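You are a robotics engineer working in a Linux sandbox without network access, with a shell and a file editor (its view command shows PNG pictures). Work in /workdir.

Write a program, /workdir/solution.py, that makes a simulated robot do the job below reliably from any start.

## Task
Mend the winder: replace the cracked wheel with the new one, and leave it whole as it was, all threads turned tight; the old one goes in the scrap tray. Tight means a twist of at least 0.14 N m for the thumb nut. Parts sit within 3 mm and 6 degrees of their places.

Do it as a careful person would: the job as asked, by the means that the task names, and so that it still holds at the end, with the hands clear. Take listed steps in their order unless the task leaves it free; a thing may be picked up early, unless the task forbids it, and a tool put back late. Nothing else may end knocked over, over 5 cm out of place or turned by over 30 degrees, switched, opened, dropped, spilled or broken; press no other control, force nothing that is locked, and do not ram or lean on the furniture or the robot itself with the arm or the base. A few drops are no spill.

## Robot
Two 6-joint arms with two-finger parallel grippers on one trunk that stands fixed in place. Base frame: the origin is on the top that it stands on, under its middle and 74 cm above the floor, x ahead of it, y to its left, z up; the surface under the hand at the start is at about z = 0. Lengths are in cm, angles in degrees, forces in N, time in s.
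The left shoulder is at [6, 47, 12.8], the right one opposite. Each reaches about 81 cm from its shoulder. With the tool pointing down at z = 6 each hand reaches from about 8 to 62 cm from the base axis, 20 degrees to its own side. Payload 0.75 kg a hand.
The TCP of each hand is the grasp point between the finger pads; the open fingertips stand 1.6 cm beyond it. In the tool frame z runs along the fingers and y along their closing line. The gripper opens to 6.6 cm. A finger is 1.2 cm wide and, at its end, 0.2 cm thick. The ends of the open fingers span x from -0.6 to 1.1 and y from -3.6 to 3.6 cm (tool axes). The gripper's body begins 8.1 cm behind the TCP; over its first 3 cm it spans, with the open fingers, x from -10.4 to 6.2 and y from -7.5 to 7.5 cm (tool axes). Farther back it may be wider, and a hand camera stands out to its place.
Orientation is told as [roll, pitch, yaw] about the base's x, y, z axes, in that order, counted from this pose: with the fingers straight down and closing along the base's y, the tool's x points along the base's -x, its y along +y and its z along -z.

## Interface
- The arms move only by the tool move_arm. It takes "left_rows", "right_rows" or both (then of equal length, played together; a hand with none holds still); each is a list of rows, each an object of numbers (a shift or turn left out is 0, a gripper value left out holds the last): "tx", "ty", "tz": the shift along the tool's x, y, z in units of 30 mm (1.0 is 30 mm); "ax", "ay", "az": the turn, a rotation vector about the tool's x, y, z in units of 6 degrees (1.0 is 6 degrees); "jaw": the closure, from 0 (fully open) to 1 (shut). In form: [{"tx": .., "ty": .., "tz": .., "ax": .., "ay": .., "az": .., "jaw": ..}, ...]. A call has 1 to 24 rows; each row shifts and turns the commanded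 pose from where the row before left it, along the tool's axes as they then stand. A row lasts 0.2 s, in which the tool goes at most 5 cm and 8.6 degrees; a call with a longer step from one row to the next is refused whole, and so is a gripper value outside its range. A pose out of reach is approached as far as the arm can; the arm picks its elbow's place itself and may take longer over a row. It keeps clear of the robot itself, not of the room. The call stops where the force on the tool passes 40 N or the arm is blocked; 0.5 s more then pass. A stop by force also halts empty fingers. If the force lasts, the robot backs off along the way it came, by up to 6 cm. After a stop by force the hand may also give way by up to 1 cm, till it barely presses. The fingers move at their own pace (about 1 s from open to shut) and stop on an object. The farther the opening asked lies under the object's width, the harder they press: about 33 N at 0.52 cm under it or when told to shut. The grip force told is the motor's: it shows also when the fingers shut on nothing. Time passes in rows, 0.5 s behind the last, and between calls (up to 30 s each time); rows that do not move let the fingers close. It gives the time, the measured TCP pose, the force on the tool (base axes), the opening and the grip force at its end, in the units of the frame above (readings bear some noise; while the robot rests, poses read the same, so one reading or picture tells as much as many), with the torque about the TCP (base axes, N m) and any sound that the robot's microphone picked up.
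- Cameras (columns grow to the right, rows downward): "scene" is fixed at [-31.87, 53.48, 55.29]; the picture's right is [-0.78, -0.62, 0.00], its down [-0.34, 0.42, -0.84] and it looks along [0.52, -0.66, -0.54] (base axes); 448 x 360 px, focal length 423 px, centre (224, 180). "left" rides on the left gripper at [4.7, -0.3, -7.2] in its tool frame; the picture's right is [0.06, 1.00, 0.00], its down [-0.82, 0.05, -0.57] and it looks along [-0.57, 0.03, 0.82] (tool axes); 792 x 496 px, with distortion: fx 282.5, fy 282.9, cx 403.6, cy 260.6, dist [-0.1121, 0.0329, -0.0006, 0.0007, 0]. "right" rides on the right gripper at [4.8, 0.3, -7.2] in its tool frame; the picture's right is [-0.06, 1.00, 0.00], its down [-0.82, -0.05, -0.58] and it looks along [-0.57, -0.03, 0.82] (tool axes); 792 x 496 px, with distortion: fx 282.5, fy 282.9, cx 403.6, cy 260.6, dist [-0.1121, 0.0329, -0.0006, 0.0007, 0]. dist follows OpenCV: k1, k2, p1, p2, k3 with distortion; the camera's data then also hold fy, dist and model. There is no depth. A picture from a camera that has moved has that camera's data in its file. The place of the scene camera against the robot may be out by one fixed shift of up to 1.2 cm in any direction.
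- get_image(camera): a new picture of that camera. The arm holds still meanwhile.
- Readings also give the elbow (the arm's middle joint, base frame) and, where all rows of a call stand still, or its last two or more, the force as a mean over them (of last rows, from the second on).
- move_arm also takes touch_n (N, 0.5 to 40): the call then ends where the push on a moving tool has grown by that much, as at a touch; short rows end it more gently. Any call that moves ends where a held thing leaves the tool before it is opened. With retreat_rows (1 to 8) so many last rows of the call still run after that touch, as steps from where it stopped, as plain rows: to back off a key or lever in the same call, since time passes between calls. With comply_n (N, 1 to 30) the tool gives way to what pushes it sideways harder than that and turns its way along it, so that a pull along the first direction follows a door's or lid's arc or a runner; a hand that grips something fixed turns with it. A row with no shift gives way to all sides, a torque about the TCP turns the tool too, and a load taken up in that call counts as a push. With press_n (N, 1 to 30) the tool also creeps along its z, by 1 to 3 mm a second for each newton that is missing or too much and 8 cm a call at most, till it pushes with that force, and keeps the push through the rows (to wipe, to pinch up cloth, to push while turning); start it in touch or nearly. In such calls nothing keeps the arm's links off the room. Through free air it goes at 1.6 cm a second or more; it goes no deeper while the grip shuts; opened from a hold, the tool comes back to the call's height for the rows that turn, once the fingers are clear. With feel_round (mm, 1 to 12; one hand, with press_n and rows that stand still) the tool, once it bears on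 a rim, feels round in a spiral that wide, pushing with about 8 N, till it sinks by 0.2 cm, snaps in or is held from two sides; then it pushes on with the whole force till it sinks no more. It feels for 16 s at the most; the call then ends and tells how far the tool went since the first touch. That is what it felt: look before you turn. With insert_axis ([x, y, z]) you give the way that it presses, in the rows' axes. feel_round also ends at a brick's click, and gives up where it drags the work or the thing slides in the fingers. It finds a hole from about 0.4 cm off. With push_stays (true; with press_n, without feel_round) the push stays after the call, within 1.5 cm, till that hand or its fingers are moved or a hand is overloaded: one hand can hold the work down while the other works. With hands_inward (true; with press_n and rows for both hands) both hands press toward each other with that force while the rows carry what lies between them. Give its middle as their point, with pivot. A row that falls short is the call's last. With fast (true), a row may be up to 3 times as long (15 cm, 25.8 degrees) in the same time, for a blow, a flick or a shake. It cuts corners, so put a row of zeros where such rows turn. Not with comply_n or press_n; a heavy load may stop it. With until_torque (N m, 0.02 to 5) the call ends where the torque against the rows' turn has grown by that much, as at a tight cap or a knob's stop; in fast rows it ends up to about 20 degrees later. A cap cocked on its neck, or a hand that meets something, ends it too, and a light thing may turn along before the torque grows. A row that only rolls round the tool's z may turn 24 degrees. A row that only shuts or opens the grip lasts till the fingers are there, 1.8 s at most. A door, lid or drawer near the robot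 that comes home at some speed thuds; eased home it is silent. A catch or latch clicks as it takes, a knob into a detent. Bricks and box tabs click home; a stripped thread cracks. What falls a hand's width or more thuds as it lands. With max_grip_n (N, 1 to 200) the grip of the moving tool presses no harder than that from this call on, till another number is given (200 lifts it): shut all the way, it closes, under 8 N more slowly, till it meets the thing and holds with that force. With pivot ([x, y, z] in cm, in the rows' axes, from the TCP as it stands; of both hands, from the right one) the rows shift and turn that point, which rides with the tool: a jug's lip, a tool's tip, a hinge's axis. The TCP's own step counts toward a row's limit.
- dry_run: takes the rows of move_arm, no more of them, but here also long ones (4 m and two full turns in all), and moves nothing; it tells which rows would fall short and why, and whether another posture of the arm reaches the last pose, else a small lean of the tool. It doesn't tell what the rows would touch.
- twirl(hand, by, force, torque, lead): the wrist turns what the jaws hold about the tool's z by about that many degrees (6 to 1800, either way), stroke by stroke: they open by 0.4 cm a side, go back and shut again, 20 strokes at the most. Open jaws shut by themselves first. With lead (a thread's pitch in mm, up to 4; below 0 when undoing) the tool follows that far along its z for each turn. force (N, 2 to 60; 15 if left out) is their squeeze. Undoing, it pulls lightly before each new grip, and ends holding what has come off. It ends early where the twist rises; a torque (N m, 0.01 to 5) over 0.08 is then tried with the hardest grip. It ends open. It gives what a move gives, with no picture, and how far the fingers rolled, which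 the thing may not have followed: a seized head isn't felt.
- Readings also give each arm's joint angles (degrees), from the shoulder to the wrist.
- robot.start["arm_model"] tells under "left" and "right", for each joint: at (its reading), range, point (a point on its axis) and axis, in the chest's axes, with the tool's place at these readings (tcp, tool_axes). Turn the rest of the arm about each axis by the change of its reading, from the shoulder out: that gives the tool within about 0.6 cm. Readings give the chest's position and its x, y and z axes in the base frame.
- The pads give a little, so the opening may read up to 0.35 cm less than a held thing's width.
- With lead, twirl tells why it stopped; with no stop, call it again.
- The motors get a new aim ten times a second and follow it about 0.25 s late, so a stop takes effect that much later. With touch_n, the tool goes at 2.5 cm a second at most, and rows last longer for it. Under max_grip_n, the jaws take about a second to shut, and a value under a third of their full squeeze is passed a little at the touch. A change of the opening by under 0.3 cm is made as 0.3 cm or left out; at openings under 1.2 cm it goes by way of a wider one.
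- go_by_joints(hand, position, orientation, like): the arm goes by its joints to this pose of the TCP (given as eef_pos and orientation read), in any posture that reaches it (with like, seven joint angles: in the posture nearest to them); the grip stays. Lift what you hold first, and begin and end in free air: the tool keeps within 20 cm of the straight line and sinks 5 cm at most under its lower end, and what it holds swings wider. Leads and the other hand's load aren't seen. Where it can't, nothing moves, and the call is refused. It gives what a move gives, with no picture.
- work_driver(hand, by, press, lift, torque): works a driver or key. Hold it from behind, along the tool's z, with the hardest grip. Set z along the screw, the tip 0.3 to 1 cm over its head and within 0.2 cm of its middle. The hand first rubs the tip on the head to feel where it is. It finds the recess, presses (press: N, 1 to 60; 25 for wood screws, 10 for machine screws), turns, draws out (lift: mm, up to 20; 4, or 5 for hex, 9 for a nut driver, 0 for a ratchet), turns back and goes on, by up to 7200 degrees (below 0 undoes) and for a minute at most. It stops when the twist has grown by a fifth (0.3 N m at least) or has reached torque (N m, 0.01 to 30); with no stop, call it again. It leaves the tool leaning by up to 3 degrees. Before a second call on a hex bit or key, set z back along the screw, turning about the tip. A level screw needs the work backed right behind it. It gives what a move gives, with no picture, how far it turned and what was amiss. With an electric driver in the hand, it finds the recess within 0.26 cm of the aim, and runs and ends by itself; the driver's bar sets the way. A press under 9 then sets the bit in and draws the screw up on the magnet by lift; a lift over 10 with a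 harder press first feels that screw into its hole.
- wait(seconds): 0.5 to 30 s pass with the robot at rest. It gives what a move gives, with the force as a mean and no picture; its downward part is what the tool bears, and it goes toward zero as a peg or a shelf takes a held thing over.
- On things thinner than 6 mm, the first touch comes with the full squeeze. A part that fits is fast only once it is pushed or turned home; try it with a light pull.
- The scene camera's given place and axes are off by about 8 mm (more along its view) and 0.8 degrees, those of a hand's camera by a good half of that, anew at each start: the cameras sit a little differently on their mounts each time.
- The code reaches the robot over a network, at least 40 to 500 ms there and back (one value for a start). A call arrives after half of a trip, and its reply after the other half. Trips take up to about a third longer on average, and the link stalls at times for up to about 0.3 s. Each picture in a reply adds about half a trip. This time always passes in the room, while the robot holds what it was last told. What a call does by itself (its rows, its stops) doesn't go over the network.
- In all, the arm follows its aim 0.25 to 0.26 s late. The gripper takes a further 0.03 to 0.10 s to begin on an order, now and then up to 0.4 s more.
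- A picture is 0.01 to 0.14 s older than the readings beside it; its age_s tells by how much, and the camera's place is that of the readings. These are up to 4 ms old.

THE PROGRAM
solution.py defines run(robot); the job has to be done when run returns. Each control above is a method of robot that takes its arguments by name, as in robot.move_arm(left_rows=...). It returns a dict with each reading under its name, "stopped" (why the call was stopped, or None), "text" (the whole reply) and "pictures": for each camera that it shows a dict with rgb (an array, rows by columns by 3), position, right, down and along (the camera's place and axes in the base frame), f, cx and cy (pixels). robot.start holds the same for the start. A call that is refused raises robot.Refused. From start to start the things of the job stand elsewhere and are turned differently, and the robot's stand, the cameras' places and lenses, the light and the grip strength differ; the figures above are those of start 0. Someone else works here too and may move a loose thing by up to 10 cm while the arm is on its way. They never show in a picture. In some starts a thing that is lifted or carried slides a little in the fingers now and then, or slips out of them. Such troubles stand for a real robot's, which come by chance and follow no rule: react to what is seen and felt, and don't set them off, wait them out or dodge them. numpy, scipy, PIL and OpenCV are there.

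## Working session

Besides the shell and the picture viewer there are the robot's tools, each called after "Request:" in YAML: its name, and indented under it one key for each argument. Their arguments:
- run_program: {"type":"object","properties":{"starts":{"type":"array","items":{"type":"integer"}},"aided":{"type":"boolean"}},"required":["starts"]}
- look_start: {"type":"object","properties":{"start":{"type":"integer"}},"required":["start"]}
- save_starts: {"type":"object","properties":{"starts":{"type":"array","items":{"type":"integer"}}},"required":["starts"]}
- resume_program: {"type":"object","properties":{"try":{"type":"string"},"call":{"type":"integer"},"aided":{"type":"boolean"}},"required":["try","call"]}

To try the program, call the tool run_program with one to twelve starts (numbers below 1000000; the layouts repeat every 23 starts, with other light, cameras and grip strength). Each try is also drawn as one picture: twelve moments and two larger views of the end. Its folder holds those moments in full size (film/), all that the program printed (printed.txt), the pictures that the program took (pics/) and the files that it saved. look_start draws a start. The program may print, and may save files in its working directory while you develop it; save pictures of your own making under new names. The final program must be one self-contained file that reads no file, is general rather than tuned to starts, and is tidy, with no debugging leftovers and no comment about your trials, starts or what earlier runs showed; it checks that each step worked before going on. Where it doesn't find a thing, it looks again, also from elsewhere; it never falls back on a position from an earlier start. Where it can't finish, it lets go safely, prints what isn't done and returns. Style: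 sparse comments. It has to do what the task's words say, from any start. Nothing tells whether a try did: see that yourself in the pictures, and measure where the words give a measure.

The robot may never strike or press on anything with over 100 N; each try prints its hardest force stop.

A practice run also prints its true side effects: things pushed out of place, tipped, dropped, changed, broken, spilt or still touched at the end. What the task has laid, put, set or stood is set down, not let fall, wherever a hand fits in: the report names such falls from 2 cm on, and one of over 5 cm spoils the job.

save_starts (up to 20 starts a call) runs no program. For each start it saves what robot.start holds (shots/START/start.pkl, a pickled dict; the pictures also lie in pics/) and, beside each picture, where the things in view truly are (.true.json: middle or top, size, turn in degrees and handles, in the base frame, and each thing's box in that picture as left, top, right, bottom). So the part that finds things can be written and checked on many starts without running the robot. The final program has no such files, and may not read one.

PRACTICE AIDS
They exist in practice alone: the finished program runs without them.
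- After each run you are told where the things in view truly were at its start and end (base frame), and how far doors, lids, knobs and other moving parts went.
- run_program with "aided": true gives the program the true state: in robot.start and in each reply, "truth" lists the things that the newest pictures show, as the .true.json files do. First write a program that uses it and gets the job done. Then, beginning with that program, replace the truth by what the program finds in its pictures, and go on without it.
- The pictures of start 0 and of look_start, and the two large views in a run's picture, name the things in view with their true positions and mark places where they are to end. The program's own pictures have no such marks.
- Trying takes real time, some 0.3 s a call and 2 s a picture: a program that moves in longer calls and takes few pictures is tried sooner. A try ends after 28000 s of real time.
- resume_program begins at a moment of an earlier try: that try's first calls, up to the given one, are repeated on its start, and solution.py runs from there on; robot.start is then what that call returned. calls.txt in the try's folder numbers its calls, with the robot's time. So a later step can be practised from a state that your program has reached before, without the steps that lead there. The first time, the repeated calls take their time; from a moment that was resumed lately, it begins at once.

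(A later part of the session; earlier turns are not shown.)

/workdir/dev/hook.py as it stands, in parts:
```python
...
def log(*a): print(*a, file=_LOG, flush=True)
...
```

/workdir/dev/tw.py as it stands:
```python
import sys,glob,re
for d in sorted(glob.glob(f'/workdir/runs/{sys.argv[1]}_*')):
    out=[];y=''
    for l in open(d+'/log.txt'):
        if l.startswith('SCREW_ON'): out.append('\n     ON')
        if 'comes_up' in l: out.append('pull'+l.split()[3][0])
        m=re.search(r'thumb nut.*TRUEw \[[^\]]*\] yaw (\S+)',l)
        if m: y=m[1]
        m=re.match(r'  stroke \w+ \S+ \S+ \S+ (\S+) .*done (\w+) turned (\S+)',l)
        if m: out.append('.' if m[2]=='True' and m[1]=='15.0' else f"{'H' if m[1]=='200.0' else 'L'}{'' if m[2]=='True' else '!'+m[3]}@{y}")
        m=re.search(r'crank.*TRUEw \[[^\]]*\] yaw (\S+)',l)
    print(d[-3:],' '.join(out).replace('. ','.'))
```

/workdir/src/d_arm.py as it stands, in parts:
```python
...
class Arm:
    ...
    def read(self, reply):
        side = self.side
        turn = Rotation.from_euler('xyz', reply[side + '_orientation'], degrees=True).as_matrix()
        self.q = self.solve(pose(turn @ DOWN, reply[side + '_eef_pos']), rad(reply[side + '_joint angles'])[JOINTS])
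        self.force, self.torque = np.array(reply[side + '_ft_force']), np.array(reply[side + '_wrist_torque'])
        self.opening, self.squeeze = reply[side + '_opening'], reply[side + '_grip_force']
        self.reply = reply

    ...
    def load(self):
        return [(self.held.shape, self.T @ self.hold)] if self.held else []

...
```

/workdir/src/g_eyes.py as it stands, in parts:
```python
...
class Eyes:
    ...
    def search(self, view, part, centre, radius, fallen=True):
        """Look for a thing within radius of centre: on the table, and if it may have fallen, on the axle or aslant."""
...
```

```bash
cd /workdir; python3 dev/tw.py 028; for s in 112 122 116; do echo == $s; awk '/^SCREW_ON/{f=1} f' runs/028_start$s/log.txt | grep -E 'stroke|thumb nut|Mz' | tail -22 | cut -c1-190; done
```

```text
112 H@0 ...............pullF .pullF .pullF .pullF .pullT 
     ON ..................L!-112@81 H!-26@-29 H@-51
116 H@0 L!6@18 H@20 ............pullF .pullF .pullF .pullF .pullT 
     ON ...............L!-73@116 H!-23@43 H@23
117 H@-0 .......pullF .pullT 
     ON .......L!-207@-109 H!-17@55 H@42
119 H@-0 ..........................pullF .pullF .pullF .pullF .pullF .pullF .pullF .pullF .pullT 
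     ON ............................L!-61@95 H!-24@35 H@13
120 H@-0 ......L!25@110 H@134 ........pullF .pullF .pullT 
     ON ..........L!-92@93 H@1 .....L!-23@22 H!-18@-1 H@-15
122 H@0 .............pullF .pullF .pullT 
     ON ..............L!-144@108 H!-6@-23 H@-25
== 112
      [868] l [14.33 -0.17  8.13] [  0.1  18.4 -39.3] F [ 2.5 -8.4  1.6] Mz -0.12 op 3.81 0.0 
      [872] l [14.09  0.64  8.35] [-0.  17.9 72.9] F [ 3.3 -8.9 -2. ] Mz -0.09 op 3.81 0.0 
   refit  thumb nut 0.98/59 True w[-0.   0.   6.4] [  0.    0.  -70.1] TRUEw [-0.01 -0.02  6.3 ] yaw -29 tilt 0
      [874] l [13.98  0.65  8.23] [ 0.4 18.1 72.5] F [-2.8  7.7  0.3] Mz 0.07 op 3.81 0.1 
      [874] l [14.19  0.68  8.2 ] [-0.2 17.7 72.1] F [-3.1  8.2 -0.8] Mz -0.02 op 3.81 0.1 
      [875] l [14.14  0.53  8.33] [-0.  18.1 72.4] F [-0.8  3.5 -2.5] Mz -0.06 op 3.81 0.1 
      [876] l [14.14  0.5   8.35] [-0.1 18.1 72.4] F [-1.6  2.8 -0.4] Mz 0.12 op 2.7 33.3 
      [879] l [14.31  0.44  8.35] [ 0.6 18.1 46. ] F [ 1.4 -3.   3.4] Mz -0.39 op 2.7 33.0 stopped in row 5 (left hand): the torque grew by the amount asked; the
  stroke left 18.0 72.3 42.3 200.0 0.98/59 done False turned -26 Mz -0.39
      [880] l [14.35  0.43  8.33] [ 0.7 18.  46.8] F [ 1.5 -1.3 -0.2] Mz -0.08 op 3.89 0.1 
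      [881] l [14.1   0.54  8.19] [-0.2 17.9 72.7] F [ 3.4 -8.9 -0.7] Mz -0.13 op 3.89 0.1 
   refit  thumb nut 0.98/59 True w[ 0.   -0.01  6.39] [  0.    0.  -70.1] TRUEw [-0.01 -0.02  6.3 ] yaw -51 tilt 0
      [882] l [14.02  0.71  8.27] [ 0.  17.7 72.5] F [-1.8  3.1 -3.4] Mz 0.01 op 3.89 0.1 
      [883] l [14.16  0.55  8.2 ] [ 0.1 18.1 72.4] F [-3.3  8.4 -0.3] Mz 0.1 op 3.89 0.1 
      [884] l [14.13  0.54  8.19] [ 0.1 18.  72.3] F [-2.3  6.4  1.3] Mz 0.11 op 2.7 32.7 
      [886] l [14.25  0.4   8.2 ] [ 0.5 18.2 43.2] F [-5.1 10.2 -0.4] Mz 0.58 op 2.7 32.6 
  stroke left 18.0 72.3 42.3 200.0 0.98/59 done True turned -29 Mz 0.58
      [887] l [14.28  0.41  8.26] [ 0.4 18.2 42.5] F [-3.7  9.  -0.2] Mz 0.11 op 3.89 0.0 
      [888] l [14.25  0.49 11.63] [ 0.3 18.  42.5] F [-1.9 -0.3 -5.5] Mz 0.06 op 3.89 0.0 
      [890] l [17.65  0.37 23.97] [-0.1 10.3 -0.1] F [-4.9 13.3 -5.7] Mz 0.06 op 3.89 0.0 
      [893] l [21.8 22.9 24.3] [-1.1 15.8 -0.1] F [ 3.9 -5.7  2.5] Mz 0.14 op 3.89 0.0 
      [895] l [26.75 34.86 24.03] [-0.7 10.4 -0.3] F [ 5.5 -2.7  3.6] Mz 0.08 op 3.89 0.1 
== 122
   refit  thumb nut 0.95/59 True w[-0.01  0.    6.35] [  0.    0.  -59.8] TRUEw [0.06 0.01 6.3 ] yaw -23 tilt 0
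      [920] r [17.18 -5.12  8.27] [ 0.3 11.6 59.8] F [ 2.   9.5 -1. ] Mz -0.03 op 3.84 0.1 
      [921] r [17.2  -5.22  8.36] [ 0.1 12.3 59.6] F [-2.3 -8.4 -0.6] Mz 0.03 op 3.84 0.0 
      [922] r [17.28 -5.13  8.29] [-0.1 12.  59.4] F [0.3 2.6 0.1] Mz 0.01 op 3.84 0.0 
      [923] r [17.32 -5.1   8.28] [-0.1 11.8 59.4] F [ 0.5  3.4 -0.2] Mz 0.0 op 2.69 32.7 
      [924] r [17.38 -5.14  8.3 ] [ 0.  11.7 53.3] F [-2.3 -7.2 -1. ] Mz -0.31 op 2.69 33.5 stopped in row 3 (right hand): the torque grew by the amount asked; th
  stroke right 12.0 59.4 29.4 200.0 0.95/59 done False turned -6 Mz -0.31
      [926] r [17.38 -5.23  8.34] [-0.2 12.  54. ] F [-2.1 -7.3 -2. ] Mz -0.06 op 3.88 0.0 
      [927] r [17.24 -5.15  8.1 ] [-0.2 12.5 60.4] F [-2.7 -8.6  0.2] Mz -0.05 op 3.88 0.0 
   refit  thumb nut 0.92/57 True w[-0.01  0.01  6.34] [  0.    0.  -59.8] TRUEw [0.06 0.01 6.3 ] yaw -25 tilt 0
      [929] r [17.21 -5.07  8.27] [-0.  11.8 59.9] F [ 2.7 11.1 -0.5] Mz 0.12 op 3.88 0.0 
      [930] r [17.16 -5.29  8.26] [-0.2 12.4 59.8] F [ 1.4  5.9 -1.2] Mz 0.09 op 3.88 0.0 
      [931] r [17.25 -5.18  8.23] [ 0.2 12.  59.4] F [-1.5 -0.7 -3.5] Mz 0.12 op 3.88 0.1 
      [932] r [17.31 -5.19  8.25] [ 0.1 12.  59.3] F [0.7 2.5 0.8] Mz 0.08 op 2.69 32.8 
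      [934] r [17.37 -5.36  8.28] [-0.2 11.9 30.3] F [ 3.8 10.1 -0.1] Mz 0.42 op 2.72 32.7 
  stroke right 12.0 59.4 29.4 200.0 0.92/57 done True turned -29 Mz 0.42
      [935] r [17.25 -5.28  8.3 ] [ 0.3 12.  29.4] F [ 2.1 10.  -0.2] Mz 0.14 op 3.81 0.1 
      [937] r [17.2  -5.37 11.8 ] [ 0.1 12.2 29.5] F [-0.6  1.2 -3.7] Mz 0.03 op 3.81 0.0 
      [939] r [19.98 -5.48 23.85] [-0.1 10.3  0. ] F [-2.7 -6.4 -3.5] Mz 0.0 op 3.81 0.0 
      [944] r [ 26.92 -35.16  24.02] [ 1.4 10.1  0.3] F [4.9 2.6 3.3] Mz -0.1 op 3.81 0.0 
      [946] l [26.   16.81 23.59] [ 0.4 10.8  0.1] F [-4.6  6.9 -3.6] Mz -0.09 op 3.84 0.1 
      [949] l [26.95 34.95 24.22] [-0.3  9.8 -0.2] F [ 6.  -4.1  2.7] Mz 0.12 op 3.84 0.0 
== 116
      [912] l [15.97  6.07  8.36] [-0.3 12.2 84.8] F [ 4.1 -9.  -2. ] Mz -0.07 op 3.83 0.1 
   refit  thumb nut 0.83/53 True w[-0.01 -0.    6.34] [  0.    0.  -79.8] TRUEw [ 0.06 -0.01  6.3 ] yaw 43 tilt 0
      [914] l [15.59  6.18  8.13] [ 0.3 11.4 83.7] F [-2.1  6.5 -0.3] Mz 0.01 op 3.83 0.1 
      [915] l [15.81  5.97  8.5 ] [-0.2 12.4 84.2] F [-0.1 -3.3 -2. ] Mz -0.07 op 3.83 0.1 
      [916] l [15.87  6.04  8.23] [-0.2 11.9 83.9] F [-2.2  4.3  0.3] Mz 0.09 op 3.83 0.1 
      [916] l [15.77  6.16  8.18] [ 0.1 11.5 83.9] F [-2.3  6.7  1.5] Mz 0.01 op 2.71 29.0 
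      [919] l [15.94  6.07  8.13] [ 0.3 11.7 61.4] F [ 0.7 -0.3  1.9] Mz -0.28 op 2.73 28.8 stopped in row 5 (left hand): the torque grew by the amount asked; the
  stroke left 12.0 84.1 54.1 200.0 0.83/53 done False turned -23 Mz -0.28
      [920] l [15.95  6.04  8.15] [ 0.2 11.8 61.5] F [ 0.3 -3.3  0.1] Mz -0.11 op 3.83 0.1 
      [922] l [15.85  6.05  8.3 ] [-0.2 12.4 84.5] F [ 3.2 -8.2 -0.1] Mz -0.08 op 3.83 0.1 
   refit  thumb nut 0.89/57 True w[ 0.   -0.01  6.32] [  0.    0.  -79.8] TRUEw [ 0.06 -0.01  6.3 ] yaw 23 tilt 0
      [923] l [15.74  6.17  8.06] [ 0.5 11.5 84.6] F [-2.   7.5  0.1] Mz 0.05 op 3.83 0.0 
      [924] l [15.95  6.11  8.38] [-0.3 12.1 84.1] F [ 1.  -1.  -3.3] Mz 0.05 op 3.83 0.0 
      [925] l [15.76  6.11  8.06] [ 0.4 11.6 84. ] F [-1.6  7.2 -1. ] Mz -0.03 op 3.83 0.0 
      [926] l [15.84  6.09  8.06] [ 0.2 11.5 84. ] F [-0.8  8.7  0.4] Mz -0.05 op 2.68 29.3 
      [928] l [16.12  6.12  8.08] [ 0.7 11.6 55.1] F [-3.4  7.3 -1.8] Mz 0.3 op 2.75 28.6 
  stroke left 12.0 84.1 54.1 200.0 0.89/57 done True turned -29 Mz 0.3
      [929] l [16.14  6.08  8.1 ] [ 0.6 11.6 54.6] F [-1.7  5.9  0. ] Mz 0.08 op 3.83 0.1 
      [930] l [16.07  6.26 11.67] [ 0.8 11.6 54.8] F [-0.7 -0.2 -4.6] Mz -0.04 op 3.83 0.1 
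      [932] l [19.62  6.05 23.76] [ 0.5 10.2  0.3] F [-4.3  8.5 -4.8] Mz 0.08 op 3.83 0.0 
      [935] l [20.03 24.54 24.12] [-1.   9.6 -0.3] F [ 2.6 -5.6  1.9] Mz 0.12 op 3.83 0.0 
      [938] l [26.94 35.2  23.73] [ 0.1 11.2  0.4] F [-5.3  1.9 -3.9] Mz 0.1 op 3.83 0.0 
```

```bash
cd /workdir; cat > dev/endyaw.py <<'E'
import sys,glob,re,pickle
for d in sorted(sum([glob.glob(f'/workdir/runs/{a}_*') for a in sys.argv[1:]],[])):
    L=open(d+'/log.txt').read().split('\n')
    on=[i for i,l in enumerate(L) if l.startswith('SCREW_ON')]
    if not on: print(d[-3:],'no screw');continue
    ys=[];out=[]
    for l in L[on[-1]:]:
        m=re.search(r'thumb nut.*TRUEw \[[^\]]*\] yaw (\S+)',l)
        if m: y=m[1]
        m=re.match(r'  stroke \w+ (\S+) \S+ \S+ (\S+) .*done (\w+) turned (\S+) Mz (\S+)',l)
        if m: out.append(f"{'H' if m[2]=='200.0' else 'L'}{'' if m[3]=='True' else '!'}{m[4]}@{y}[{m[5]}]"); lean=m[1]
    end=None
    for f in sorted(glob.glob(d+'/v*.pkl'))[::-1]:
        t={x['name']:x for x in pickle.load(open(f,'rb'))['truth'] or [] if 'centre' in x}
        if 'thumb nut' in t and 'bobbin winder' in t:
            end=(t['thumb nut']['yaw']-t['bobbin winder']['yaw']+180)%360-180;break
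    print(d[-3:],'lean',lean,*out[-5:],'end',end)
E
python3 dev/endyaw.py 028
```

```text
112 lean 18.0 L-115@-54[0.12] L-114@-167[0.15] L!-112@81[-0.25] H!-26@-29[-0.39] H-29@-51[0.58] end -51.0
116 lean 12.0 L-140@31[0.15] L-140@-106[0.16] L!-73@116[-0.27] H!-23@43[-0.28] H-29@23[0.3] end 23.0
117 lean 0.0 L-280@90[0.08] L-280@170[0.17] L!-207@-109[-0.29] H!-17@55[-0.29] H-29@42[0.38] end 42.0
119 lean 21.0 L-75@-114[0.07] L-74@170[0.13] L!-61@95[-0.26] H!-24@35[-0.43] H-29@13[0.59] end 13.0
120 lean 9.0 L-135@-69[0.13] L-135@156[0.12] L!-23@22[-0.17] H!-18@-1[-0.35] H-29@-15[0.33] end -18.0
122 lean 12.0 L-145@37[0.08] L-145@-109[0.08] L!-144@108[-0.2] H!-6@-23[-0.31] H-29@-25[0.42] end -33.0
```

Request:
run_program:
  starts: [124,125,126,127,128,129,130,131,132,133,134,135]
  aided: true

```text
start 124: the program ran to its end; ended at 954 s after 525 calls; force stops 0; side effects: none; picture: runs/029_start124/film.png
truly, at the start (base frame, cm): bobbin winder middle [15.2, -2.6, 3.8], turned 105.0 degrees; new wheel middle [0.2, 26.0, 2.4], turned -1.0 degrees; bearing bridge middle [16.0, -5.5, 4.1], turned 105.0 degrees; crank middle [16.1, -6.0, 7.2], turned 105.0 degrees; thumb nut middle [16.0, -5.5, 7.0], turned 105.0 degrees; cracked wheel middle [16.0, -5.5, 3.5], turned 105.0 degrees; scrap tray top [6.1, -24.5, 0.4], turned 71.0 degrees; scrap tray middle [6.1, -24.5, 1.3], turned 71.0 degrees; spare wheel board middle [6.0, 20.8, 1.0], turned 84.0 degrees
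truly, at the end (base frame, cm): bobbin winder middle [15.2, -2.6, 3.8], turned 105.0 degrees; new wheel middle [15.9, -5.5, 3.5], turned 5.0 degrees; bearing bridge middle [15.9, -5.6, 4.1], turned 105.0 degrees; crank middle [16.1, -6.0, 7.2], turned 104.0 degrees; thumb nut middle [16.0, -5.5, 7.0], turned 73.0 degrees; scrap tray middle [6.1, -24.5, 1.3], turned 71.0 degrees; spare wheel board middle [6.0, 20.8, 1.0], turned 84.0 degrees
The winder is mended and the cracked wheel is in the scrap tray.

start 125: the program ran to its end; ended at 419 s after 226 calls; force stops 0; side effects: none; picture: runs/029_start125/film.png
truly, at the start (base frame, cm): bobbin winder middle [14.3, -0.4, 3.8], turned -80.0 degrees; new wheel middle [13.3, -28.0, 2.4], turned -59.0 degrees; bearing bridge middle [13.8, 2.5, 4.1], turned -80.0 degrees; crank middle [13.7, 3.0, 7.2], turned -80.0 degrees; thumb nut middle [13.8, 2.5, 7.0], turned -80.0 degrees; cracked wheel middle [13.8, 2.5, 3.5], turned -80.0 degrees; scrap tray top [21.7, 20.5, 0.4], turned -93.0 degrees; winder leaflet middle [46.0, 0.3, 13.3], turned -84.0 degrees; scrap tray middle [21.7, 20.5, 1.3], turned -93.0 degrees; spare wheel board middle [20.2, -30.9, 1.0], turned -81.0 degrees
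truly, at the end (base frame, cm): bobbin winder middle [14.3, -0.4, 3.8], turned -80.0 degrees; new wheel middle [13.3, -28.0, 2.4], turned -59.0 degrees; bearing bridge middle [13.8, 2.5, 4.1], turned -80.0 degrees; crank middle [10.1, 10.0, 3.5], turned -60.0 degrees; thumb nut middle [24.7, 34.4, 0.8], turned -51.0 degrees; cracked wheel middle [13.7, 2.5, 3.6], turned -79.0 degrees; scrap tray top [21.7, 20.5, 0.4], turned -93.0 degrees; scrap tray middle [21.7, 20.5, 1.3], turned -93.0 degrees; winder leaflet middle [46.0, 0.3, 13.3], turned -84.0 degrees; spare wheel board middle [20.2, -30.9, 1.0], turned -81.0 degrees
Trying again: the crank slipped out
Trying again: no arm can take the crank
Trying again: no arm can take the crank
Trying again: no arm can take the crank
Trying again: no arm can take the crank
Trying again: no arm can take the crank
Trying again: no arm can take the crank
Not done: the crank could not be brought to its place

start 126: the program ran to its end; ended at 991 s after 557 calls; force stops 0; side effects: none; picture: runs/029_start126/film.png
truly, at the start (base frame, cm): bobbin winder middle [15.3, 0.5, 3.8], turned -86.0 degrees; new wheel middle [12.8, -21.0, 2.2], turned -130.0 degrees; bearing bridge middle [15.1, 3.5, 4.1], turned -86.0 degrees; crank middle [15.0, 4.0, 7.2], turned -86.0 degrees; thumb nut middle [15.1, 3.5, 7.0], turned -86.0 degrees; cracked wheel middle [15.1, 3.5, 3.5], turned -86.0 degrees; scrap tray top [16.4, 24.6, 0.4], turned -69.0 degrees; winder leaflet middle [40.0, -5.6, 13.3], turned -96.0 degrees; scrap tray middle [16.4, 24.6, 1.3], turned -69.0 degrees; spare wheel board middle [18.5, -27.4, 1.0], turned -121.0 degrees
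truly, at the end (base frame, cm): bobbin winder middle [15.3, 0.6, 3.8], turned -86.0 degrees; new wheel middle [15.1, 3.5, 3.5], turned -157.0 degrees; bearing bridge middle [15.0, 3.6, 4.1], turned -86.0 degrees; crank middle [15.0, 4.1, 7.2], turned -86.0 degrees; thumb nut middle [15.1, 3.6, 7.0], turned -111.0 degrees; cracked wheel middle [15.9, 25.6, 2.1], turned -90.0 degrees; scrap tray top [16.0, 25.8, 0.4], turned -70.0 degrees; spare wheel board middle [18.5, -27.4, 1.0], turned -121.0 degrees; scrap tray middle [16.0, 25.8, 1.3], turned -70.0 degrees; winder leaflet middle [40.0, -5.6, 13.3], turned -96.0 degrees
Trying again: the bearing bridge slipped out
Trying again: the fingers met something over the bearing bridge
The winder is mended and the cracked wheel is in the scrap tray.

start 127: the program ran to its end; ended at 660 s after 402 calls; force stops 0; side effects: none; picture: runs/029_start127/film.png
truly, at the start (base frame, cm): bobbin winder middle [23.7, -3.9, 3.8], turned -105.0 degrees; new wheel middle [21.2, -25.5, 2.5], turned 72.0 degrees; bearing bridge middle [24.4, -1.0, 4.1], turned -105.0 degrees; crank middle [24.6, -0.5, 7.2], turned -105.0 degrees; thumb nut middle [24.4, -1.0, 7.0], turned -105.0 degrees; cracked wheel middle [24.4, -1.0, 3.5], turned -105.0 degrees; scrap tray top [13.9, 17.1, 0.4], turned -69.0 degrees; winder leaflet middle [46.1, 0.0, 13.3], turned -92.0 degrees; spare wheel board middle [23.0, -30.5, 1.0], turned -105.0 degrees; scrap tray middle [13.9, 17.1, 1.3], turned -69.0 degrees
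truly, at the end (base frame, cm): bobbin winder middle [23.7, -3.8, 3.8], turned -105.0 degrees; new wheel middle [24.4, -0.9, 3.5], turned 75.0 degrees; bearing bridge middle [24.4, -1.0, 4.1], turned -105.0 degrees; crank middle [24.6, -0.4, 7.2], turned -105.0 degrees; thumb nut middle [24.4, -0.9, 7.0], turned -77.0 degrees; cracked wheel middle [14.1, 17.5, 2.1], turned -109.0 degrees; scrap tray top [13.9, 17.1, 0.4], turned -69.0 degrees; spare wheel board middle [23.0, -30.5, 1.0], turned -105.0 degrees; scrap tray middle [13.9, 17.1, 1.3], turned -69.0 degrees; winder leaflet middle [46.1, 0.0, 13.3], turned -92.0 degrees; folded teal t-shirt middle [30.6, 72.6, 3.0], turned -89.0 degrees; folded teal t-shirt middle [31.2, 73.2, 1.0], turned -91.0 degrees
The winder is mended and the cracked wheel is in the scrap tray.

start 128: the program ran to its end; ended at 953 s after 566 calls; force stops 0; side effects: none; picture: runs/029_start128/film.png
truly, at the start (base frame, cm): bobbin winder middle [16.2, -3.8, 3.8], turned -64.0 degrees; new wheel middle [10.5, -26.7, 2.5], turned 148.0 degrees; bearing bridge middle [14.9, -1.2, 4.1], turned -64.0 degrees; crank middle [14.6, -0.7, 7.2], turned -64.0 degrees; thumb nut middle [14.9, -1.2, 7.0], turned -64.0 degrees; cracked wheel middle [14.9, -1.2, 3.5], turned -64.0 degrees; scrap tray top [9.7, 27.5, 0.4], turned -70.0 degrees; winder leaflet middle [40.2, 0.2, 13.3], turned -97.0 degrees; spare wheel board middle [15.7, -26.2, 1.0], turned -87.0 degrees; scrap tray middle [9.7, 27.5, 1.3], turned -70.0 degrees
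truly, at the end (base frame, cm): bobbin winder middle [16.1, -3.5, 3.8], turned -64.0 degrees; new wheel middle [14.8, -0.8, 3.5], turned 104.0 degrees; bearing bridge middle [14.8, -0.8, 4.1], turned -64.0 degrees; crank middle [14.6, -0.4, 7.2], turned -64.0 degrees; thumb nut middle [14.8, -0.8, 7.0], turned -83.0 degrees; cracked wheel middle [9.5, 27.7, 2.1], turned -80.0 degrees; scrap tray top [9.7, 27.5, 0.4], turned -70.0 degrees; spare wheel board middle [15.7, -26.2, 1.0], turned -87.0 degrees; scrap tray middle [9.7, 27.5, 1.3], turned -70.0 degrees; winder leaflet middle [40.2, 0.2, 13.3], turned -97.0 degrees
The winder is mended and the cracked wheel is in the scrap tray.

start 129: the program ran to its end; ended at 625 s after 395 calls; force stops 0; side effects: none; picture: runs/029_start129/film.png
truly, at the start (base frame, cm): bobbin winder middle [21.7, 4.4, 3.8], turned -86.0 degrees; new wheel middle [18.6, -16.7, 2.4], turned 118.0 degrees; bearing bridge middle [21.5, 7.4, 4.1], turned -86.0 degrees; crank middle [21.4, 7.9, 7.2], turned -86.0 degrees; thumb nut middle [21.5, 7.4, 7.0], turned -86.0 degrees; cracked wheel middle [21.5, 7.4, 3.5], turned -86.0 degrees; scrap tray top [15.0, 25.0, 0.4], turned -61.0 degrees; winder leaflet middle [45.0, -0.5, 13.3], turned -79.0 degrees; scrap tray middle [15.0, 25.0, 1.3], turned -61.0 degrees; spare wheel board middle [17.1, -23.2, 1.0], turned -109.0 degrees
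truly, at the end (base frame, cm): bobbin winder middle [21.7, 4.4, 3.8], turned -86.0 degrees; new wheel middle [21.5, 7.4, 3.5], turned 32.0 degrees; bearing bridge middle [21.4, 7.4, 4.1], turned -86.0 degrees; crank middle [21.4, 7.9, 7.2], turned -85.0 degrees; thumb nut middle [21.5, 7.4, 7.0], turned -75.0 degrees; cracked wheel middle [15.2, 25.8, 2.1], turned -91.0 degrees; scrap tray top [15.0, 25.0, 0.4], turned -61.0 degrees; scrap tray middle [15.0, 25.0, 1.3], turned -61.0 degrees; spare wheel board middle [17.1, -23.2, 1.0], turned -109.0 degrees; winder leaflet middle [45.0, -0.5, 13.3], turned -79.0 degrees
The winder is mended and the cracked wheel is in the scrap tray.

start 130: the program ran to its end; ended at 1011 s after 483 calls; force stops 0; side effects: none; picture: runs/029_start130/film.png
truly, at the start (base frame, cm): bobbin winder middle [18.5, -7.0, 3.8], turned -58.0 degrees; new wheel middle [25.6, -33.5, 1.7], turned 24.0 degrees; bearing bridge middle [17.0, -4.4, 4.1], turned -58.0 degrees; crank middle [16.7, -4.0, 7.2], turned -58.0 degrees; thumb nut middle [17.0, -4.4, 7.0], turned -58.0 degrees; cracked wheel middle [17.0, -4.4, 3.5], turned -58.0 degrees; scrap tray top [15.7, 22.8, 0.4], turned -69.0 degrees; winder leaflet middle [42.7, -4.2, 13.3], turned -94.0 degrees; spare wheel board middle [14.1, -28.4, 1.0], turned -78.0 degrees; scrap tray middle [15.7, 22.8, 1.3], turned -69.0 degrees
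truly, at the end (base frame, cm): bobbin winder middle [18.5, -7.0, 3.8], turned -58.0 degrees; new wheel middle [16.9, -4.4, 3.5], turned 26.0 degrees; bearing bridge middle [17.0, -4.4, 4.1], turned -58.0 degrees; crank middle [16.7, -3.9, 7.2], turned -58.0 degrees; thumb nut middle [17.0, -4.4, 7.0], turned -91.0 degrees; cracked wheel middle [15.4, 22.8, 2.1], turned -120.0 degrees; scrap tray top [15.7, 22.8, 0.4], turned -69.0 degrees; spare wheel board middle [14.1, -28.4, 1.0], turned -78.0 degrees; scrap tray middle [15.7, 22.8, 1.3], turned -69.0 degrees; winder leaflet middle [42.7, -4.2, 13.3], turned -94.0 degrees; folded teal t-shirt middle [30.6, 72.6, 3.0], turned -89.0 degrees; folded teal t-shirt middle [31.2, 73.1, 1.0], turned -91.0 degrees
The winder is mended and the cracked wheel is in the scrap tray.

start 131: the program ran to its end; ended at 784 s after 427 calls; force stops 0; side effects: none; picture: runs/029_start131/film.png
truly, at the start (base frame, cm): bobbin winder middle [16.6, -5.0, 3.8], turned -92.0 degrees; new wheel middle [26.2, -27.0, 2.4], turned 34.0 degrees; bearing bridge middle [16.7, -2.0, 4.1], turned -92.0 degrees; crank middle [16.7, -1.5, 7.2], turned -92.0 degrees; thumb nut middle [16.7, -2.0, 7.0], turned -92.0 degrees; cracked wheel middle [16.7, -2.0, 3.5], turned -92.0 degrees; scrap tray top [16.1, 22.2, 0.4], turned -125.0 degrees; winder leaflet middle [44.4, -8.0, 13.3], turned -94.0 degrees; spare wheel board middle [20.2, -25.3, 1.0], turned -100.0 degrees; scrap tray middle [16.1, 22.2, 1.3], turned -125.0 degrees
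truly, at the end (base frame, cm): bobbin winder middle [16.5, -5.1, 3.8], turned -92.0 degrees; new wheel middle [16.6, -2.1, 3.5], turned -138.0 degrees; bearing bridge middle [16.6, -2.1, 4.1], turned -92.0 degrees; crank middle [16.6, -1.5, 7.2], turned -91.0 degrees; thumb nut middle [16.6, -2.1, 7.0], turned 170.0 degrees; cracked wheel middle [16.3, 22.7, 2.1], turned -121.0 degrees; scrap tray top [16.1, 22.2, 0.4], turned -125.0 degrees; spare wheel board middle [20.0, -24.2, 1.0], turned -93.0 degrees; scrap tray middle [16.1, 22.2, 1.3], turned -125.0 degrees; winder leaflet middle [44.4, -8.0, 13.3], turned -94.0 degrees; folded teal t-shirt middle [30.6, 72.6, 3.0], turned -89.0 degrees; folded teal t-shirt middle [31.2, 73.2, 1.0], turned -91.0 degrees
Trying again: the thumb nut slipped out
The winder is mended and the cracked wheel is in the scrap tray.

start 132: the program ran to its end; ended at 978 s after 513 calls; force stops 0; side effects: none; picture: runs/029_start132/film.png
truly, at the start (base frame, cm): bobbin winder middle [15.3, -1.5, 3.8], turned -75.0 degrees; new wheel middle [26.4, -33.9, 2.5], turned -132.0 degrees; bearing bridge middle [14.5, 1.4, 4.1], turned -75.0 degrees; crank middle [14.4, 1.9, 7.2], turned -75.0 degrees; thumb nut middle [14.5, 1.4, 7.0], turned -75.0 degrees; cracked wheel middle [14.5, 1.4, 3.5], turned -75.0 degrees; scrap tray top [19.2, 19.4, 0.4], turned -105.0 degrees; winder leaflet middle [44.5, -0.2, 13.3], turned -99.0 degrees; scrap tray middle [19.2, 19.4, 1.3], turned -105.0 degrees; spare wheel board middle [21.8, -32.7, 1.0], turned -75.0 degrees
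truly, at the end (base frame, cm): bobbin winder middle [15.3, -1.4, 3.8], turned -75.0 degrees; new wheel middle [14.5, 1.5, 3.5], turned -137.0 degrees; bearing bridge middle [14.5, 1.6, 4.1], turned -75.0 degrees; crank middle [14.3, 2.0, 7.2], turned -75.0 degrees; thumb nut middle [14.5, 1.5, 7.0], turned -81.0 degrees; cracked wheel middle [19.0, 19.6, 2.1], turned -70.0 degrees; scrap tray top [19.2, 19.4, 0.4], turned -105.0 degrees; spare wheel board middle [21.8, -32.7, 1.0], turned -75.0 degrees; scrap tray middle [19.2, 19.4, 1.3], turned -105.0 degrees; winder leaflet middle [44.5, -0.2, 13.3], turned -99.0 degrees; folded teal t-shirt middle [30.6, 72.6, 3.0], turned -89.0 degrees; folded teal t-shirt middle [31.2, 73.2, 1.0], turned -91.0 degrees
Trying again: the bearing bridge slipped out
The winder is mended and the cracked wheel is in the scrap tray.

start 133: the program ran to its end; ended at 1057 s after 560 calls; force stops 0; side effects: none; picture: runs/029_start133/film.png
truly, at the start (base frame, cm): bobbin winder middle [17.9, -3.2, 3.8], turned -41.0 degrees; new wheel middle [19.3, -27.1, 2.5], turned -50.0 degrees; bearing bridge middle [15.7, -1.2, 4.1], turned -41.0 degrees; crank middle [15.3, -0.8, 7.2], turned -41.0 degrees; thumb nut middle [15.7, -1.2, 7.0], turned -41.0 degrees; cracked wheel middle [15.7, -1.2, 3.5], turned -41.0 degrees; scrap tray top [20.4, 18.7, 0.4], turned -82.0 degrees; winder leaflet middle [43.9, -3.2, 13.3], turned -89.0 degrees; spare wheel board middle [23.8, -23.8, 1.0], turned -64.0 degrees; scrap tray middle [20.4, 18.7, 1.3], turned -82.0 degrees
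truly, at the end (base frame, cm): bobbin winder middle [17.9, -3.2, 3.8], turned -41.0 degrees; new wheel middle [15.6, -1.3, 3.5], turned -51.0 degrees; bearing bridge middle [15.6, -1.3, 4.1], turned -41.0 degrees; crank middle [15.2, -1.0, 7.2], turned -40.0 degrees; thumb nut middle [15.6, -1.3, 7.0], turned -70.0 degrees; cracked wheel middle [20.0, 19.0, 2.1], turned -51.0 degrees; scrap tray top [20.4, 18.7, 0.4], turned -82.0 degrees; spare wheel board middle [23.8, -23.8, 1.0], turned -64.0 degrees; scrap tray middle [20.4, 18.7, 1.3], turned -82.0 degrees; winder leaflet middle [43.9, -3.2, 13.3], turned -89.0 degrees; folded teal t-shirt middle [30.6, 72.6, 3.0], turned -89.0 degrees; folded teal t-shirt middle [31.2, 73.1, 1.0], turned -91.0 degrees
The winder is mended and the cracked wheel is in the scrap tray.

start 134: the program ran to its end; ended at 711 s after 391 calls; force stops 0; side effects: none; picture: runs/029_start134/film.png
truly, at the start (base frame, cm): bobbin winder middle [18.8, -4.2, 3.8], turned -80.0 degrees; new wheel middle [19.9, -27.0, 2.5], turned -56.0 degrees; bearing bridge middle [18.3, -1.3, 4.1], turned -80.0 degrees; crank middle [18.2, -0.8, 7.2], turned -80.0 degrees; thumb nut middle [18.3, -1.3, 7.0], turned -80.0 degrees; cracked wheel middle [18.3, -1.3, 3.5], turned -80.0 degrees; scrap tray top [11.5, 15.8, 0.4], turned -91.0 degrees; winder leaflet middle [40.8, 5.3, 13.3], turned -84.0 degrees; scrap tray middle [11.5, 15.8, 1.3], turned -91.0 degrees; spare wheel board middle [15.5, -25.3, 1.0], turned -70.0 degrees
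truly, at the end (base frame, cm): bobbin winder middle [18.7, -4.3, 3.8], turned -79.0 degrees; new wheel middle [18.2, -1.4, 3.5], turned -55.0 degrees; bearing bridge middle [18.2, -1.4, 4.1], turned -79.0 degrees; crank middle [18.1, -0.8, 7.2], turned -80.0 degrees; thumb nut middle [18.2, -1.4, 7.0], turned 158.0 degrees; cracked wheel middle [11.4, 16.1, 2.1], turned -100.0 degrees; scrap tray top [11.5, 15.8, 0.4], turned -91.0 degrees; spare wheel board middle [15.5, -25.3, 1.0], turned -70.0 degrees; scrap tray middle [11.5, 15.8, 1.3], turned -91.0 degrees; winder leaflet middle [40.8, 5.3, 13.3], turned -84.0 degrees
The winder is mended and the cracked wheel is in the scrap tray.

start 135: the program ran to its end; ended at 977 s after 547 calls; force stops 0; side effects: none; picture: runs/029_start135/film.png
truly, at the start (base frame, cm): bobbin winder middle [15.7, -3.1, 3.8], turned -68.0 degrees; new wheel middle [13.7, -31.9, 2.5], turned 44.0 degrees; bearing bridge middle [14.6, -0.3, 4.1], turned -68.0 degrees; crank middle [14.4, 0.1, 7.2], turned -68.0 degrees; thumb nut middle [14.6, -0.3, 7.0], turned -68.0 degrees; cracked wheel middle [14.6, -0.3, 3.5], turned -68.0 degrees; scrap tray top [12.3, 22.4, 0.4], turned -108.0 degrees; winder leaflet middle [40.8, -2.2, 13.3], turned -81.0 degrees; spare wheel board middle [17.2, -25.7, 1.0], turned -72.0 degrees; scrap tray middle [12.3, 22.4, 1.3], turned -108.0 degrees
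truly, at the end (base frame, cm): bobbin winder middle [15.6, -2.6, 3.8], turned -69.0 degrees; new wheel middle [14.5, 0.2, 3.5], turned 36.0 degrees; bearing bridge middle [14.5, 0.2, 4.1], turned 111.0 degrees; crank middle [14.3, 0.8, 7.2], turned -68.0 degrees; thumb nut middle [14.5, 0.2, 7.0], turned -134.0 degrees; cracked wheel middle [12.1, 22.6, 2.1], turned -101.0 degrees; scrap tray top [12.3, 22.4, 0.4], turned -108.0 degrees; spare wheel board middle [17.2, -25.7, 1.0], turned -72.0 degrees; scrap tray middle [12.3, 22.4, 1.3], turned -108.0 degrees; winder leaflet middle [40.8, -2.2, 13.3], turned -81.0 degrees; folded teal t-shirt middle [30.6, 72.6, 3.0], turned -89.0 degrees; folded teal t-shirt middle [31.2, 73.1, 1.0], turned -91.0 degrees
Trying again: the bearing bridge slipped out
Trying again: the crank is not seen in the hand
While clearing up: the crank is not seen in the hand
While clearing up: the crank is not seen in the hand
The winder is mended and the cracked wheel is in the scrap tray.
```

```bash
cd /workdir; cat dev/lg.sh; grep -n '!! MISS' runs/029_start125/log.txt | head -3; n=$(grep -n '!! MISS' runs/029_start125/log.txt | head -1 | cut -d: -f1); sed -n "$((n-28)),$((n+22))p" runs/029_start125/log.txt | cut -c1-200
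```

```text
#!/bin/bash
# lg.sh RUN FROM_REGEX [N] : condensed log;  ALL=1 keeps the per-call lines
f=/workdir/runs/$1/log.txt
if [ -n "$ALL" ]; then awk -v p="$2" '$0~p{f=1} f' $f | grep -v "^    look"; else awk -v p="$2" '$0~p{f=1} f' $f | grep -v "^      \[" | grep -v "^    look"; fi | sed -E 's/  +/ /g; s/\[ /[/g; s/ \]/]/g' | cut -c1-${W:-170} | head -${3:-60}
330:!! MISS in take : the crank slipped out
341:!! MISS in take_off : no arm can take the crank
347:!! MISS in take_off : no arm can take the crank
      [381] l [25.01 34.63  5.51] [-0.3 21.6 14.3] F [ 1.2 -0.5  2.9] Mz 0.03 op 2.7 25.2 
      [384] l [25.06 34.64  1.59] [-0.3 21.7 14.1] F [-1.  1. -3.] Mz -0.03 op 2.7 25.3 stopped in row 12 (left hand): the force on the tool changed by as muc
  lower left  2.1 6.0 touched True dz 1.53 [24.51 34.48  0.03] [  -0.    -0.2 -135.5]
 RELEASE left t=384
      [385] l [25.06 34.65  1.59] [-0.3 21.6 14.1] F [ 2.2 -1.7 -1.7] Mz -0.02 op 3.9 0.0 
      [386] l [24.87 34.74  5.22] [-0.4 21.2 14.4] F [-1.5  0.7 -5.7] Mz -0.02 op 3.9 0.0 
    look 35 left
   refit  thumb nut 0.94/51 True [24.52 34.54 -0.22] [   0.     0.  -135.5] TRUE [24.7 34.4  0. ] yaw -51 tilt 0
TAKE_OFF crank t=386
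  plan crank ('right', array([  0. ,  21. , -56.9])) 0.4s
 CLOSE_IN right crank  t=386
      [388] l [24.81 34.77  7.67] [-0.4 21.3 14.5] F [-0.8  0.8 -4.7] Mz -0.04 op 3.9 0.0 
      [390] l [27.   35.13 23.91] [-0.  10.4  0.1] F [-0.2  1.1 -3.5] Mz 0.12 op 3.9 0.1 
      [393] r [14.05  1.91 11.18] [ -0.5  20.  -56.6] F [-2.6 -8.7 -1.3] Mz 0.16 op 6.6 0.0 
      [394] r [14.09  2.15 11.19] [ -0.2  20.3 -56.9] F [-0.6 -4.1 -0.2] Mz 0.15 op 3.6 0.1 
    look 36 right
   winder  0.98/118 True [ 13.9    2.53 -80.62] [-0.2  0.5 -0.6 -1.5  1.6  2.3] TRUE [13.78  2.55] -80.0
   refit  crank 0.85/77 True w[0.01 0.01 5.35] [0.  0.  0.1] TRUEw [ 0.1 -0.   5.3] yaw 0 tilt 0
      [396] r [14.45  2.02  9.68] [  0.6  20.7 -56. ] F [-1.2  1.5  3.5] Mz -0.09 op 3.6 0.0 
    look 37 right
   winder  1.00/117 True [ 13.91   2.54 -80.59] [-0.2  0.6 -0.7 -1.5  1.6  2.3] TRUE [13.78  2.55] -80.0
   refit  crank 0.91/77 True w[0.   0.01 5.31] [ 0.   0.  -0.1] TRUEw [ 0.1 -0.   5.3] yaw 0 tilt 0
      [397] r [14.27  1.93  9.62] [ -0.2  21.2 -56.8] F [ 2.6 10.3 -1.1] Mz 0.09 op 3.6 0.0 
      [400] r [14.33  1.99  7.03] [  0.1  21.3 -56.7] F [0.4 1.8 3.4] Mz -0.04 op 3.6 0.0 
  lower right  7.2 10.0 touched False dz 0.05 
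      [401] r [14.33  1.91  6.91] [  0.   21.2 -56.8] F [0.8 1.3 4.2] Mz 0.04 op 2.5 22.5 
 TAKE right crank  t=401
      [402] r [14.34  1.73 11.91] [  0.1  20.9 -56.8] F [ 0.3  0.5 -5.1] Mz 0.08 op 2.64 0.1 
!! MISS in take : the crank slipped out
RECOVER  t=402
      [404] r [14.33  1.72 12.1 ] [  0.   20.9 -56.8] F [-0.8 -1.1 -4.3] Mz 0.1 op 4.21 0.1 
FIND crank t=404
      [406] r [19.99 -0.21 23.96] [ 0.  10.1 -0.1] F [ -5.4 -14.4  -6.6] Mz -0.07 op 4.21 0.1 
    look 38 right
   winder  0.96/205 True [ 13.82   2.41 -80.71] [-0.   0.3 -0.3 -1.4  1.4  2.5] TRUE [13.78  2.55] -80.0
   search  crank  20.0 0.87/82 0.41/30 0.32/30 0.37/31 0.39/22 0.46/41 0.25/24 0.31/29 True [10.43  9.48  0.58] [  1.2 -12.9 -61.6] TRUE [10.38  9.52 -0.1 ] yaw -60 tilt 19
TAKE_OFF crank t=406
  plan crank None 0.4s
  plan crank None 0.3s
!! MISS in take_off : no arm can take the crank
RECOVER  t=406
      [411] r [19.89 -0.15 24.03] [ 0.2 10.2  0. ] F [-1.2  0.5  0.9] Mz -0.06 op 5.22 0.0 
TAKE_OFF crank t=411
  plan crank None 0.3s
  plan crank None 0.3s
!! MISS in take_off : no arm can take the crank
RECOVER  t=411
      [412] r [19.91 -0.12 24.01] [ 0.3 10.1  0. ] F [-0.2 -2.1 -0.1] Mz -0.04 op 6.22 0.0 
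TAKE_OFF crank t=412
  plan crank None 0.2s
  plan crank None 0.2s
```

View /workdir/runs/029_start125/film.png

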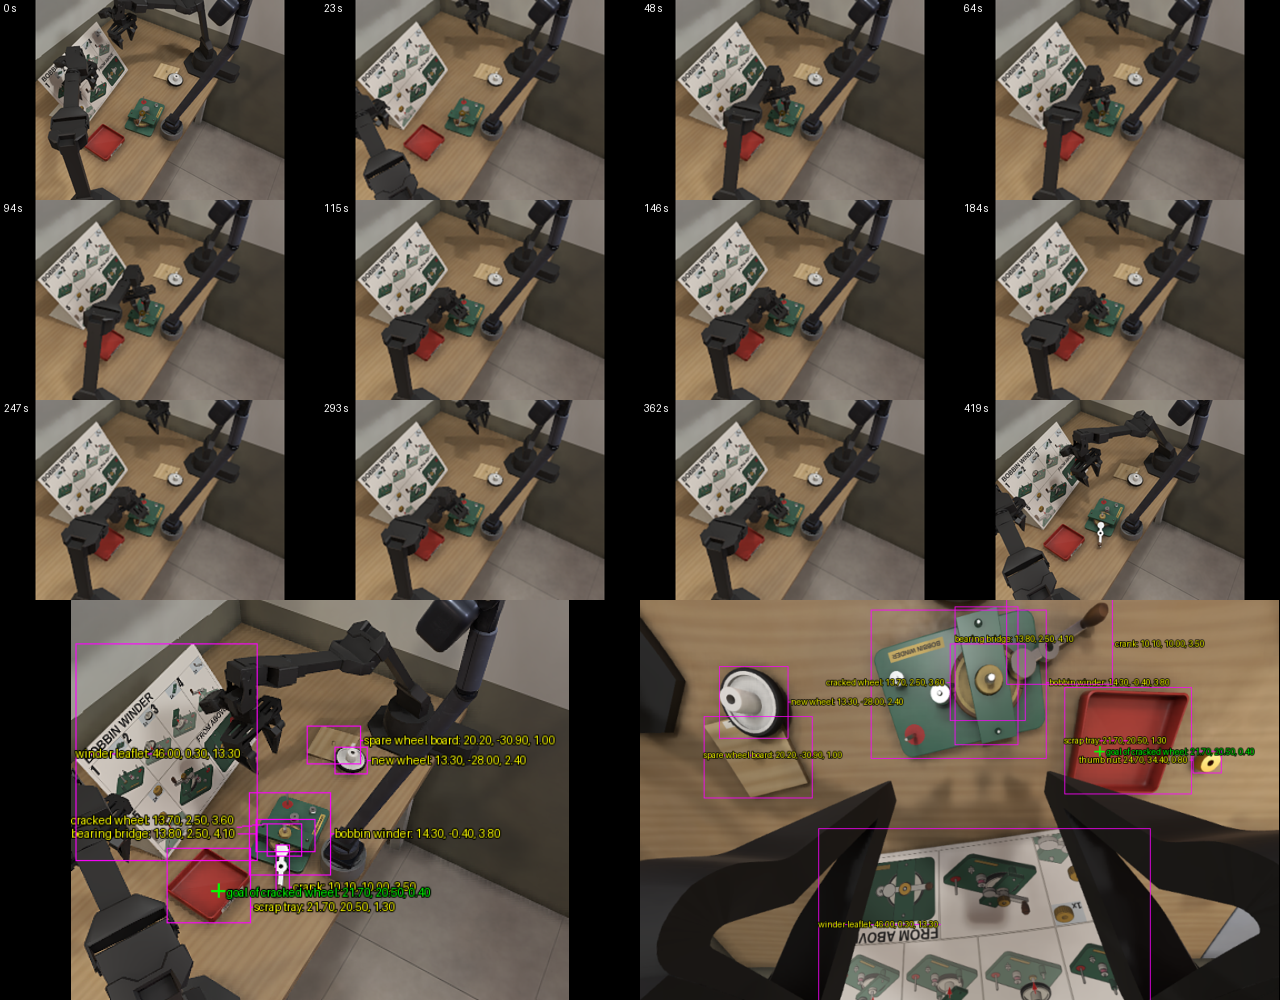

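```bash
cd /workdir; cat > dev/slips.py <<'E'
import sys,glob,re
for d in sorted(glob.glob('/workdir/runs/0*_start*')):
    if sys.argv[1:] and d.split('/')[-1][:3]<sys.argv[1]: continue
    try: L=open(d+'/log.txt').read().split('\n')
    except: continue
    for i,l in enumerate(L):
        m=re.search(r'MISS in (\w+) : the (.*) slipped out',l)
        if not m: continue
        pos=next((re.search(r'\] [lr] (\[[^\]]*\])',x)[1] for x in L[i::-1] if re.search(r'\] [lr] \[',x)),'')
        step=next((x.split()[0] for x in L[i::-1] if re.match(r'[A-Z_]+ ',x)),'')
        nxt=next((x for x in L[i:] if re.search('(search|refit) +'+m[2],x)),'')
        est=re.search(r'(True|False)(.*)',nxt)
        print(d.split('/')[-1].replace('_start',':'),m[2][-6:],step,m[1],re.sub(' +',' ',pos),'->',re.sub(' +',' ',est[0]) if est else None)
E
python3 dev/slips.py
```

```text
020:0 bridge PUT_ON thread [18.28 27.2 12.37] -> False TRUE [17.8 31. 0. ] yaw -86 tilt 46
021:20 bridge TAKE_OFF take [13.84 0.25 10.78] -> False TRUEw [-0.1 0.07 3.6 ] yaw 0 tilt 0
021:8 mb nut TAKE_OFF take [19.64 0.73 12.64] -> False TRUEw [-0. -0. 7.] yaw -176 tilt 0
021:9 mb nut TAKE_OFF take [16.36 -5.1 12.51] -> True [9.96 3.14 0.1 ] [ -0.8 0.9 104.6] TRUEw [-0.01 -0.02 7. ] yaw 98 tilt 0
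022:102 crank TAKE_OFF take [13.87 1.39 12.1 ] -> True w[0.04 0.02 5.36] [0. 0. 7.5] TRUEw [ 0.07 -0.02 5.3 ] yaw 8 tilt 0
022:111 crank TAKE_OFF carry [19.7 12.73 12.13] -> True [20.53 4.34 0.83] [ 2.2 -5. -103.6] TRUE [20.28 4.96 -0.3 ] yaw -103 tilt 30
022:111  wheel RECOVER carry [ 19.5 -11.29 13.71] -> True [ 20.45 -13.58 1.87] [24.1 11.1 2.4] TRUE [ 20.2 -14.6 -0.4] yaw -49 tilt 27
022:111 bridge PUT_ON thread [ 32.69 -33.25 9.51] -> True [ 38.68 -36.63 0.04] [ 0. 0. -98.4] TRUE [ 38. -36.6 0. ] yaw -98 tilt 0
023:112  wheel PUT_ON take [ 13.79 -31.52 9.25] -> True [ 13.12 -32.52 0.64] [ 7.6 -5. -0.3] TRUE [ 13.6 -32.9 -0.2] yaw 46 tilt 10
023:120 bridge PUT_ON take [48.67 41.25 7.72] -> True [48.02 41.49 0.09] [ 0. 0. -166.] TRUE [48.5 41.4 0. ] yaw -166 tilt 0
028:120  wheel THROW_OUT take [17.65 5.74 9.56] -> True w[ 0.03 -0.12 1.95] [-2. 8.5 84.4] TRUEw [-0.01 -0.04 1.8 ] yaw 2 tilt 0
029:125 crank TAKE_OFF take [14.34 1.73 11.91] -> True [10.43 9.48 0.58] [ 1.2 -12.9 -61.6] TRUE [10.38 9.52 -0.1 ] yaw -60 tilt 19
029:126 bridge TAKE_OFF carry [19.77 19.07 10.99] -> True [17.71 14.7 -0.21] [ 0. 0. -64.7] TRUE [18.1 15. 0. ] yaw -64 tilt 0
029:131 mb nut PUT_ON mount [ 23.17 -28.37 11.44] -> True [ 25.23 -34.27 -0.13] [0. 0. 0.] TRUE [ 24.3 -33.9 0. ] yaw 175 tilt 0
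029:132 bridge TAKE_OFF take [15.61 1.55 10.07] -> True w[ 0.03 -0.12 3.62] [0. 0. 0.] TRUEw [-0.01 -0.02 3.6 ] yaw 0 tilt 0
029:135 bridge TAKE_OFF carry [20.42 20.56 10.47] -> True [19.69 9.16 0.93] [ -4.9 -11. -80.8] TRUE [20.3 9.4 0. ] yaw 99 tilt 165
```

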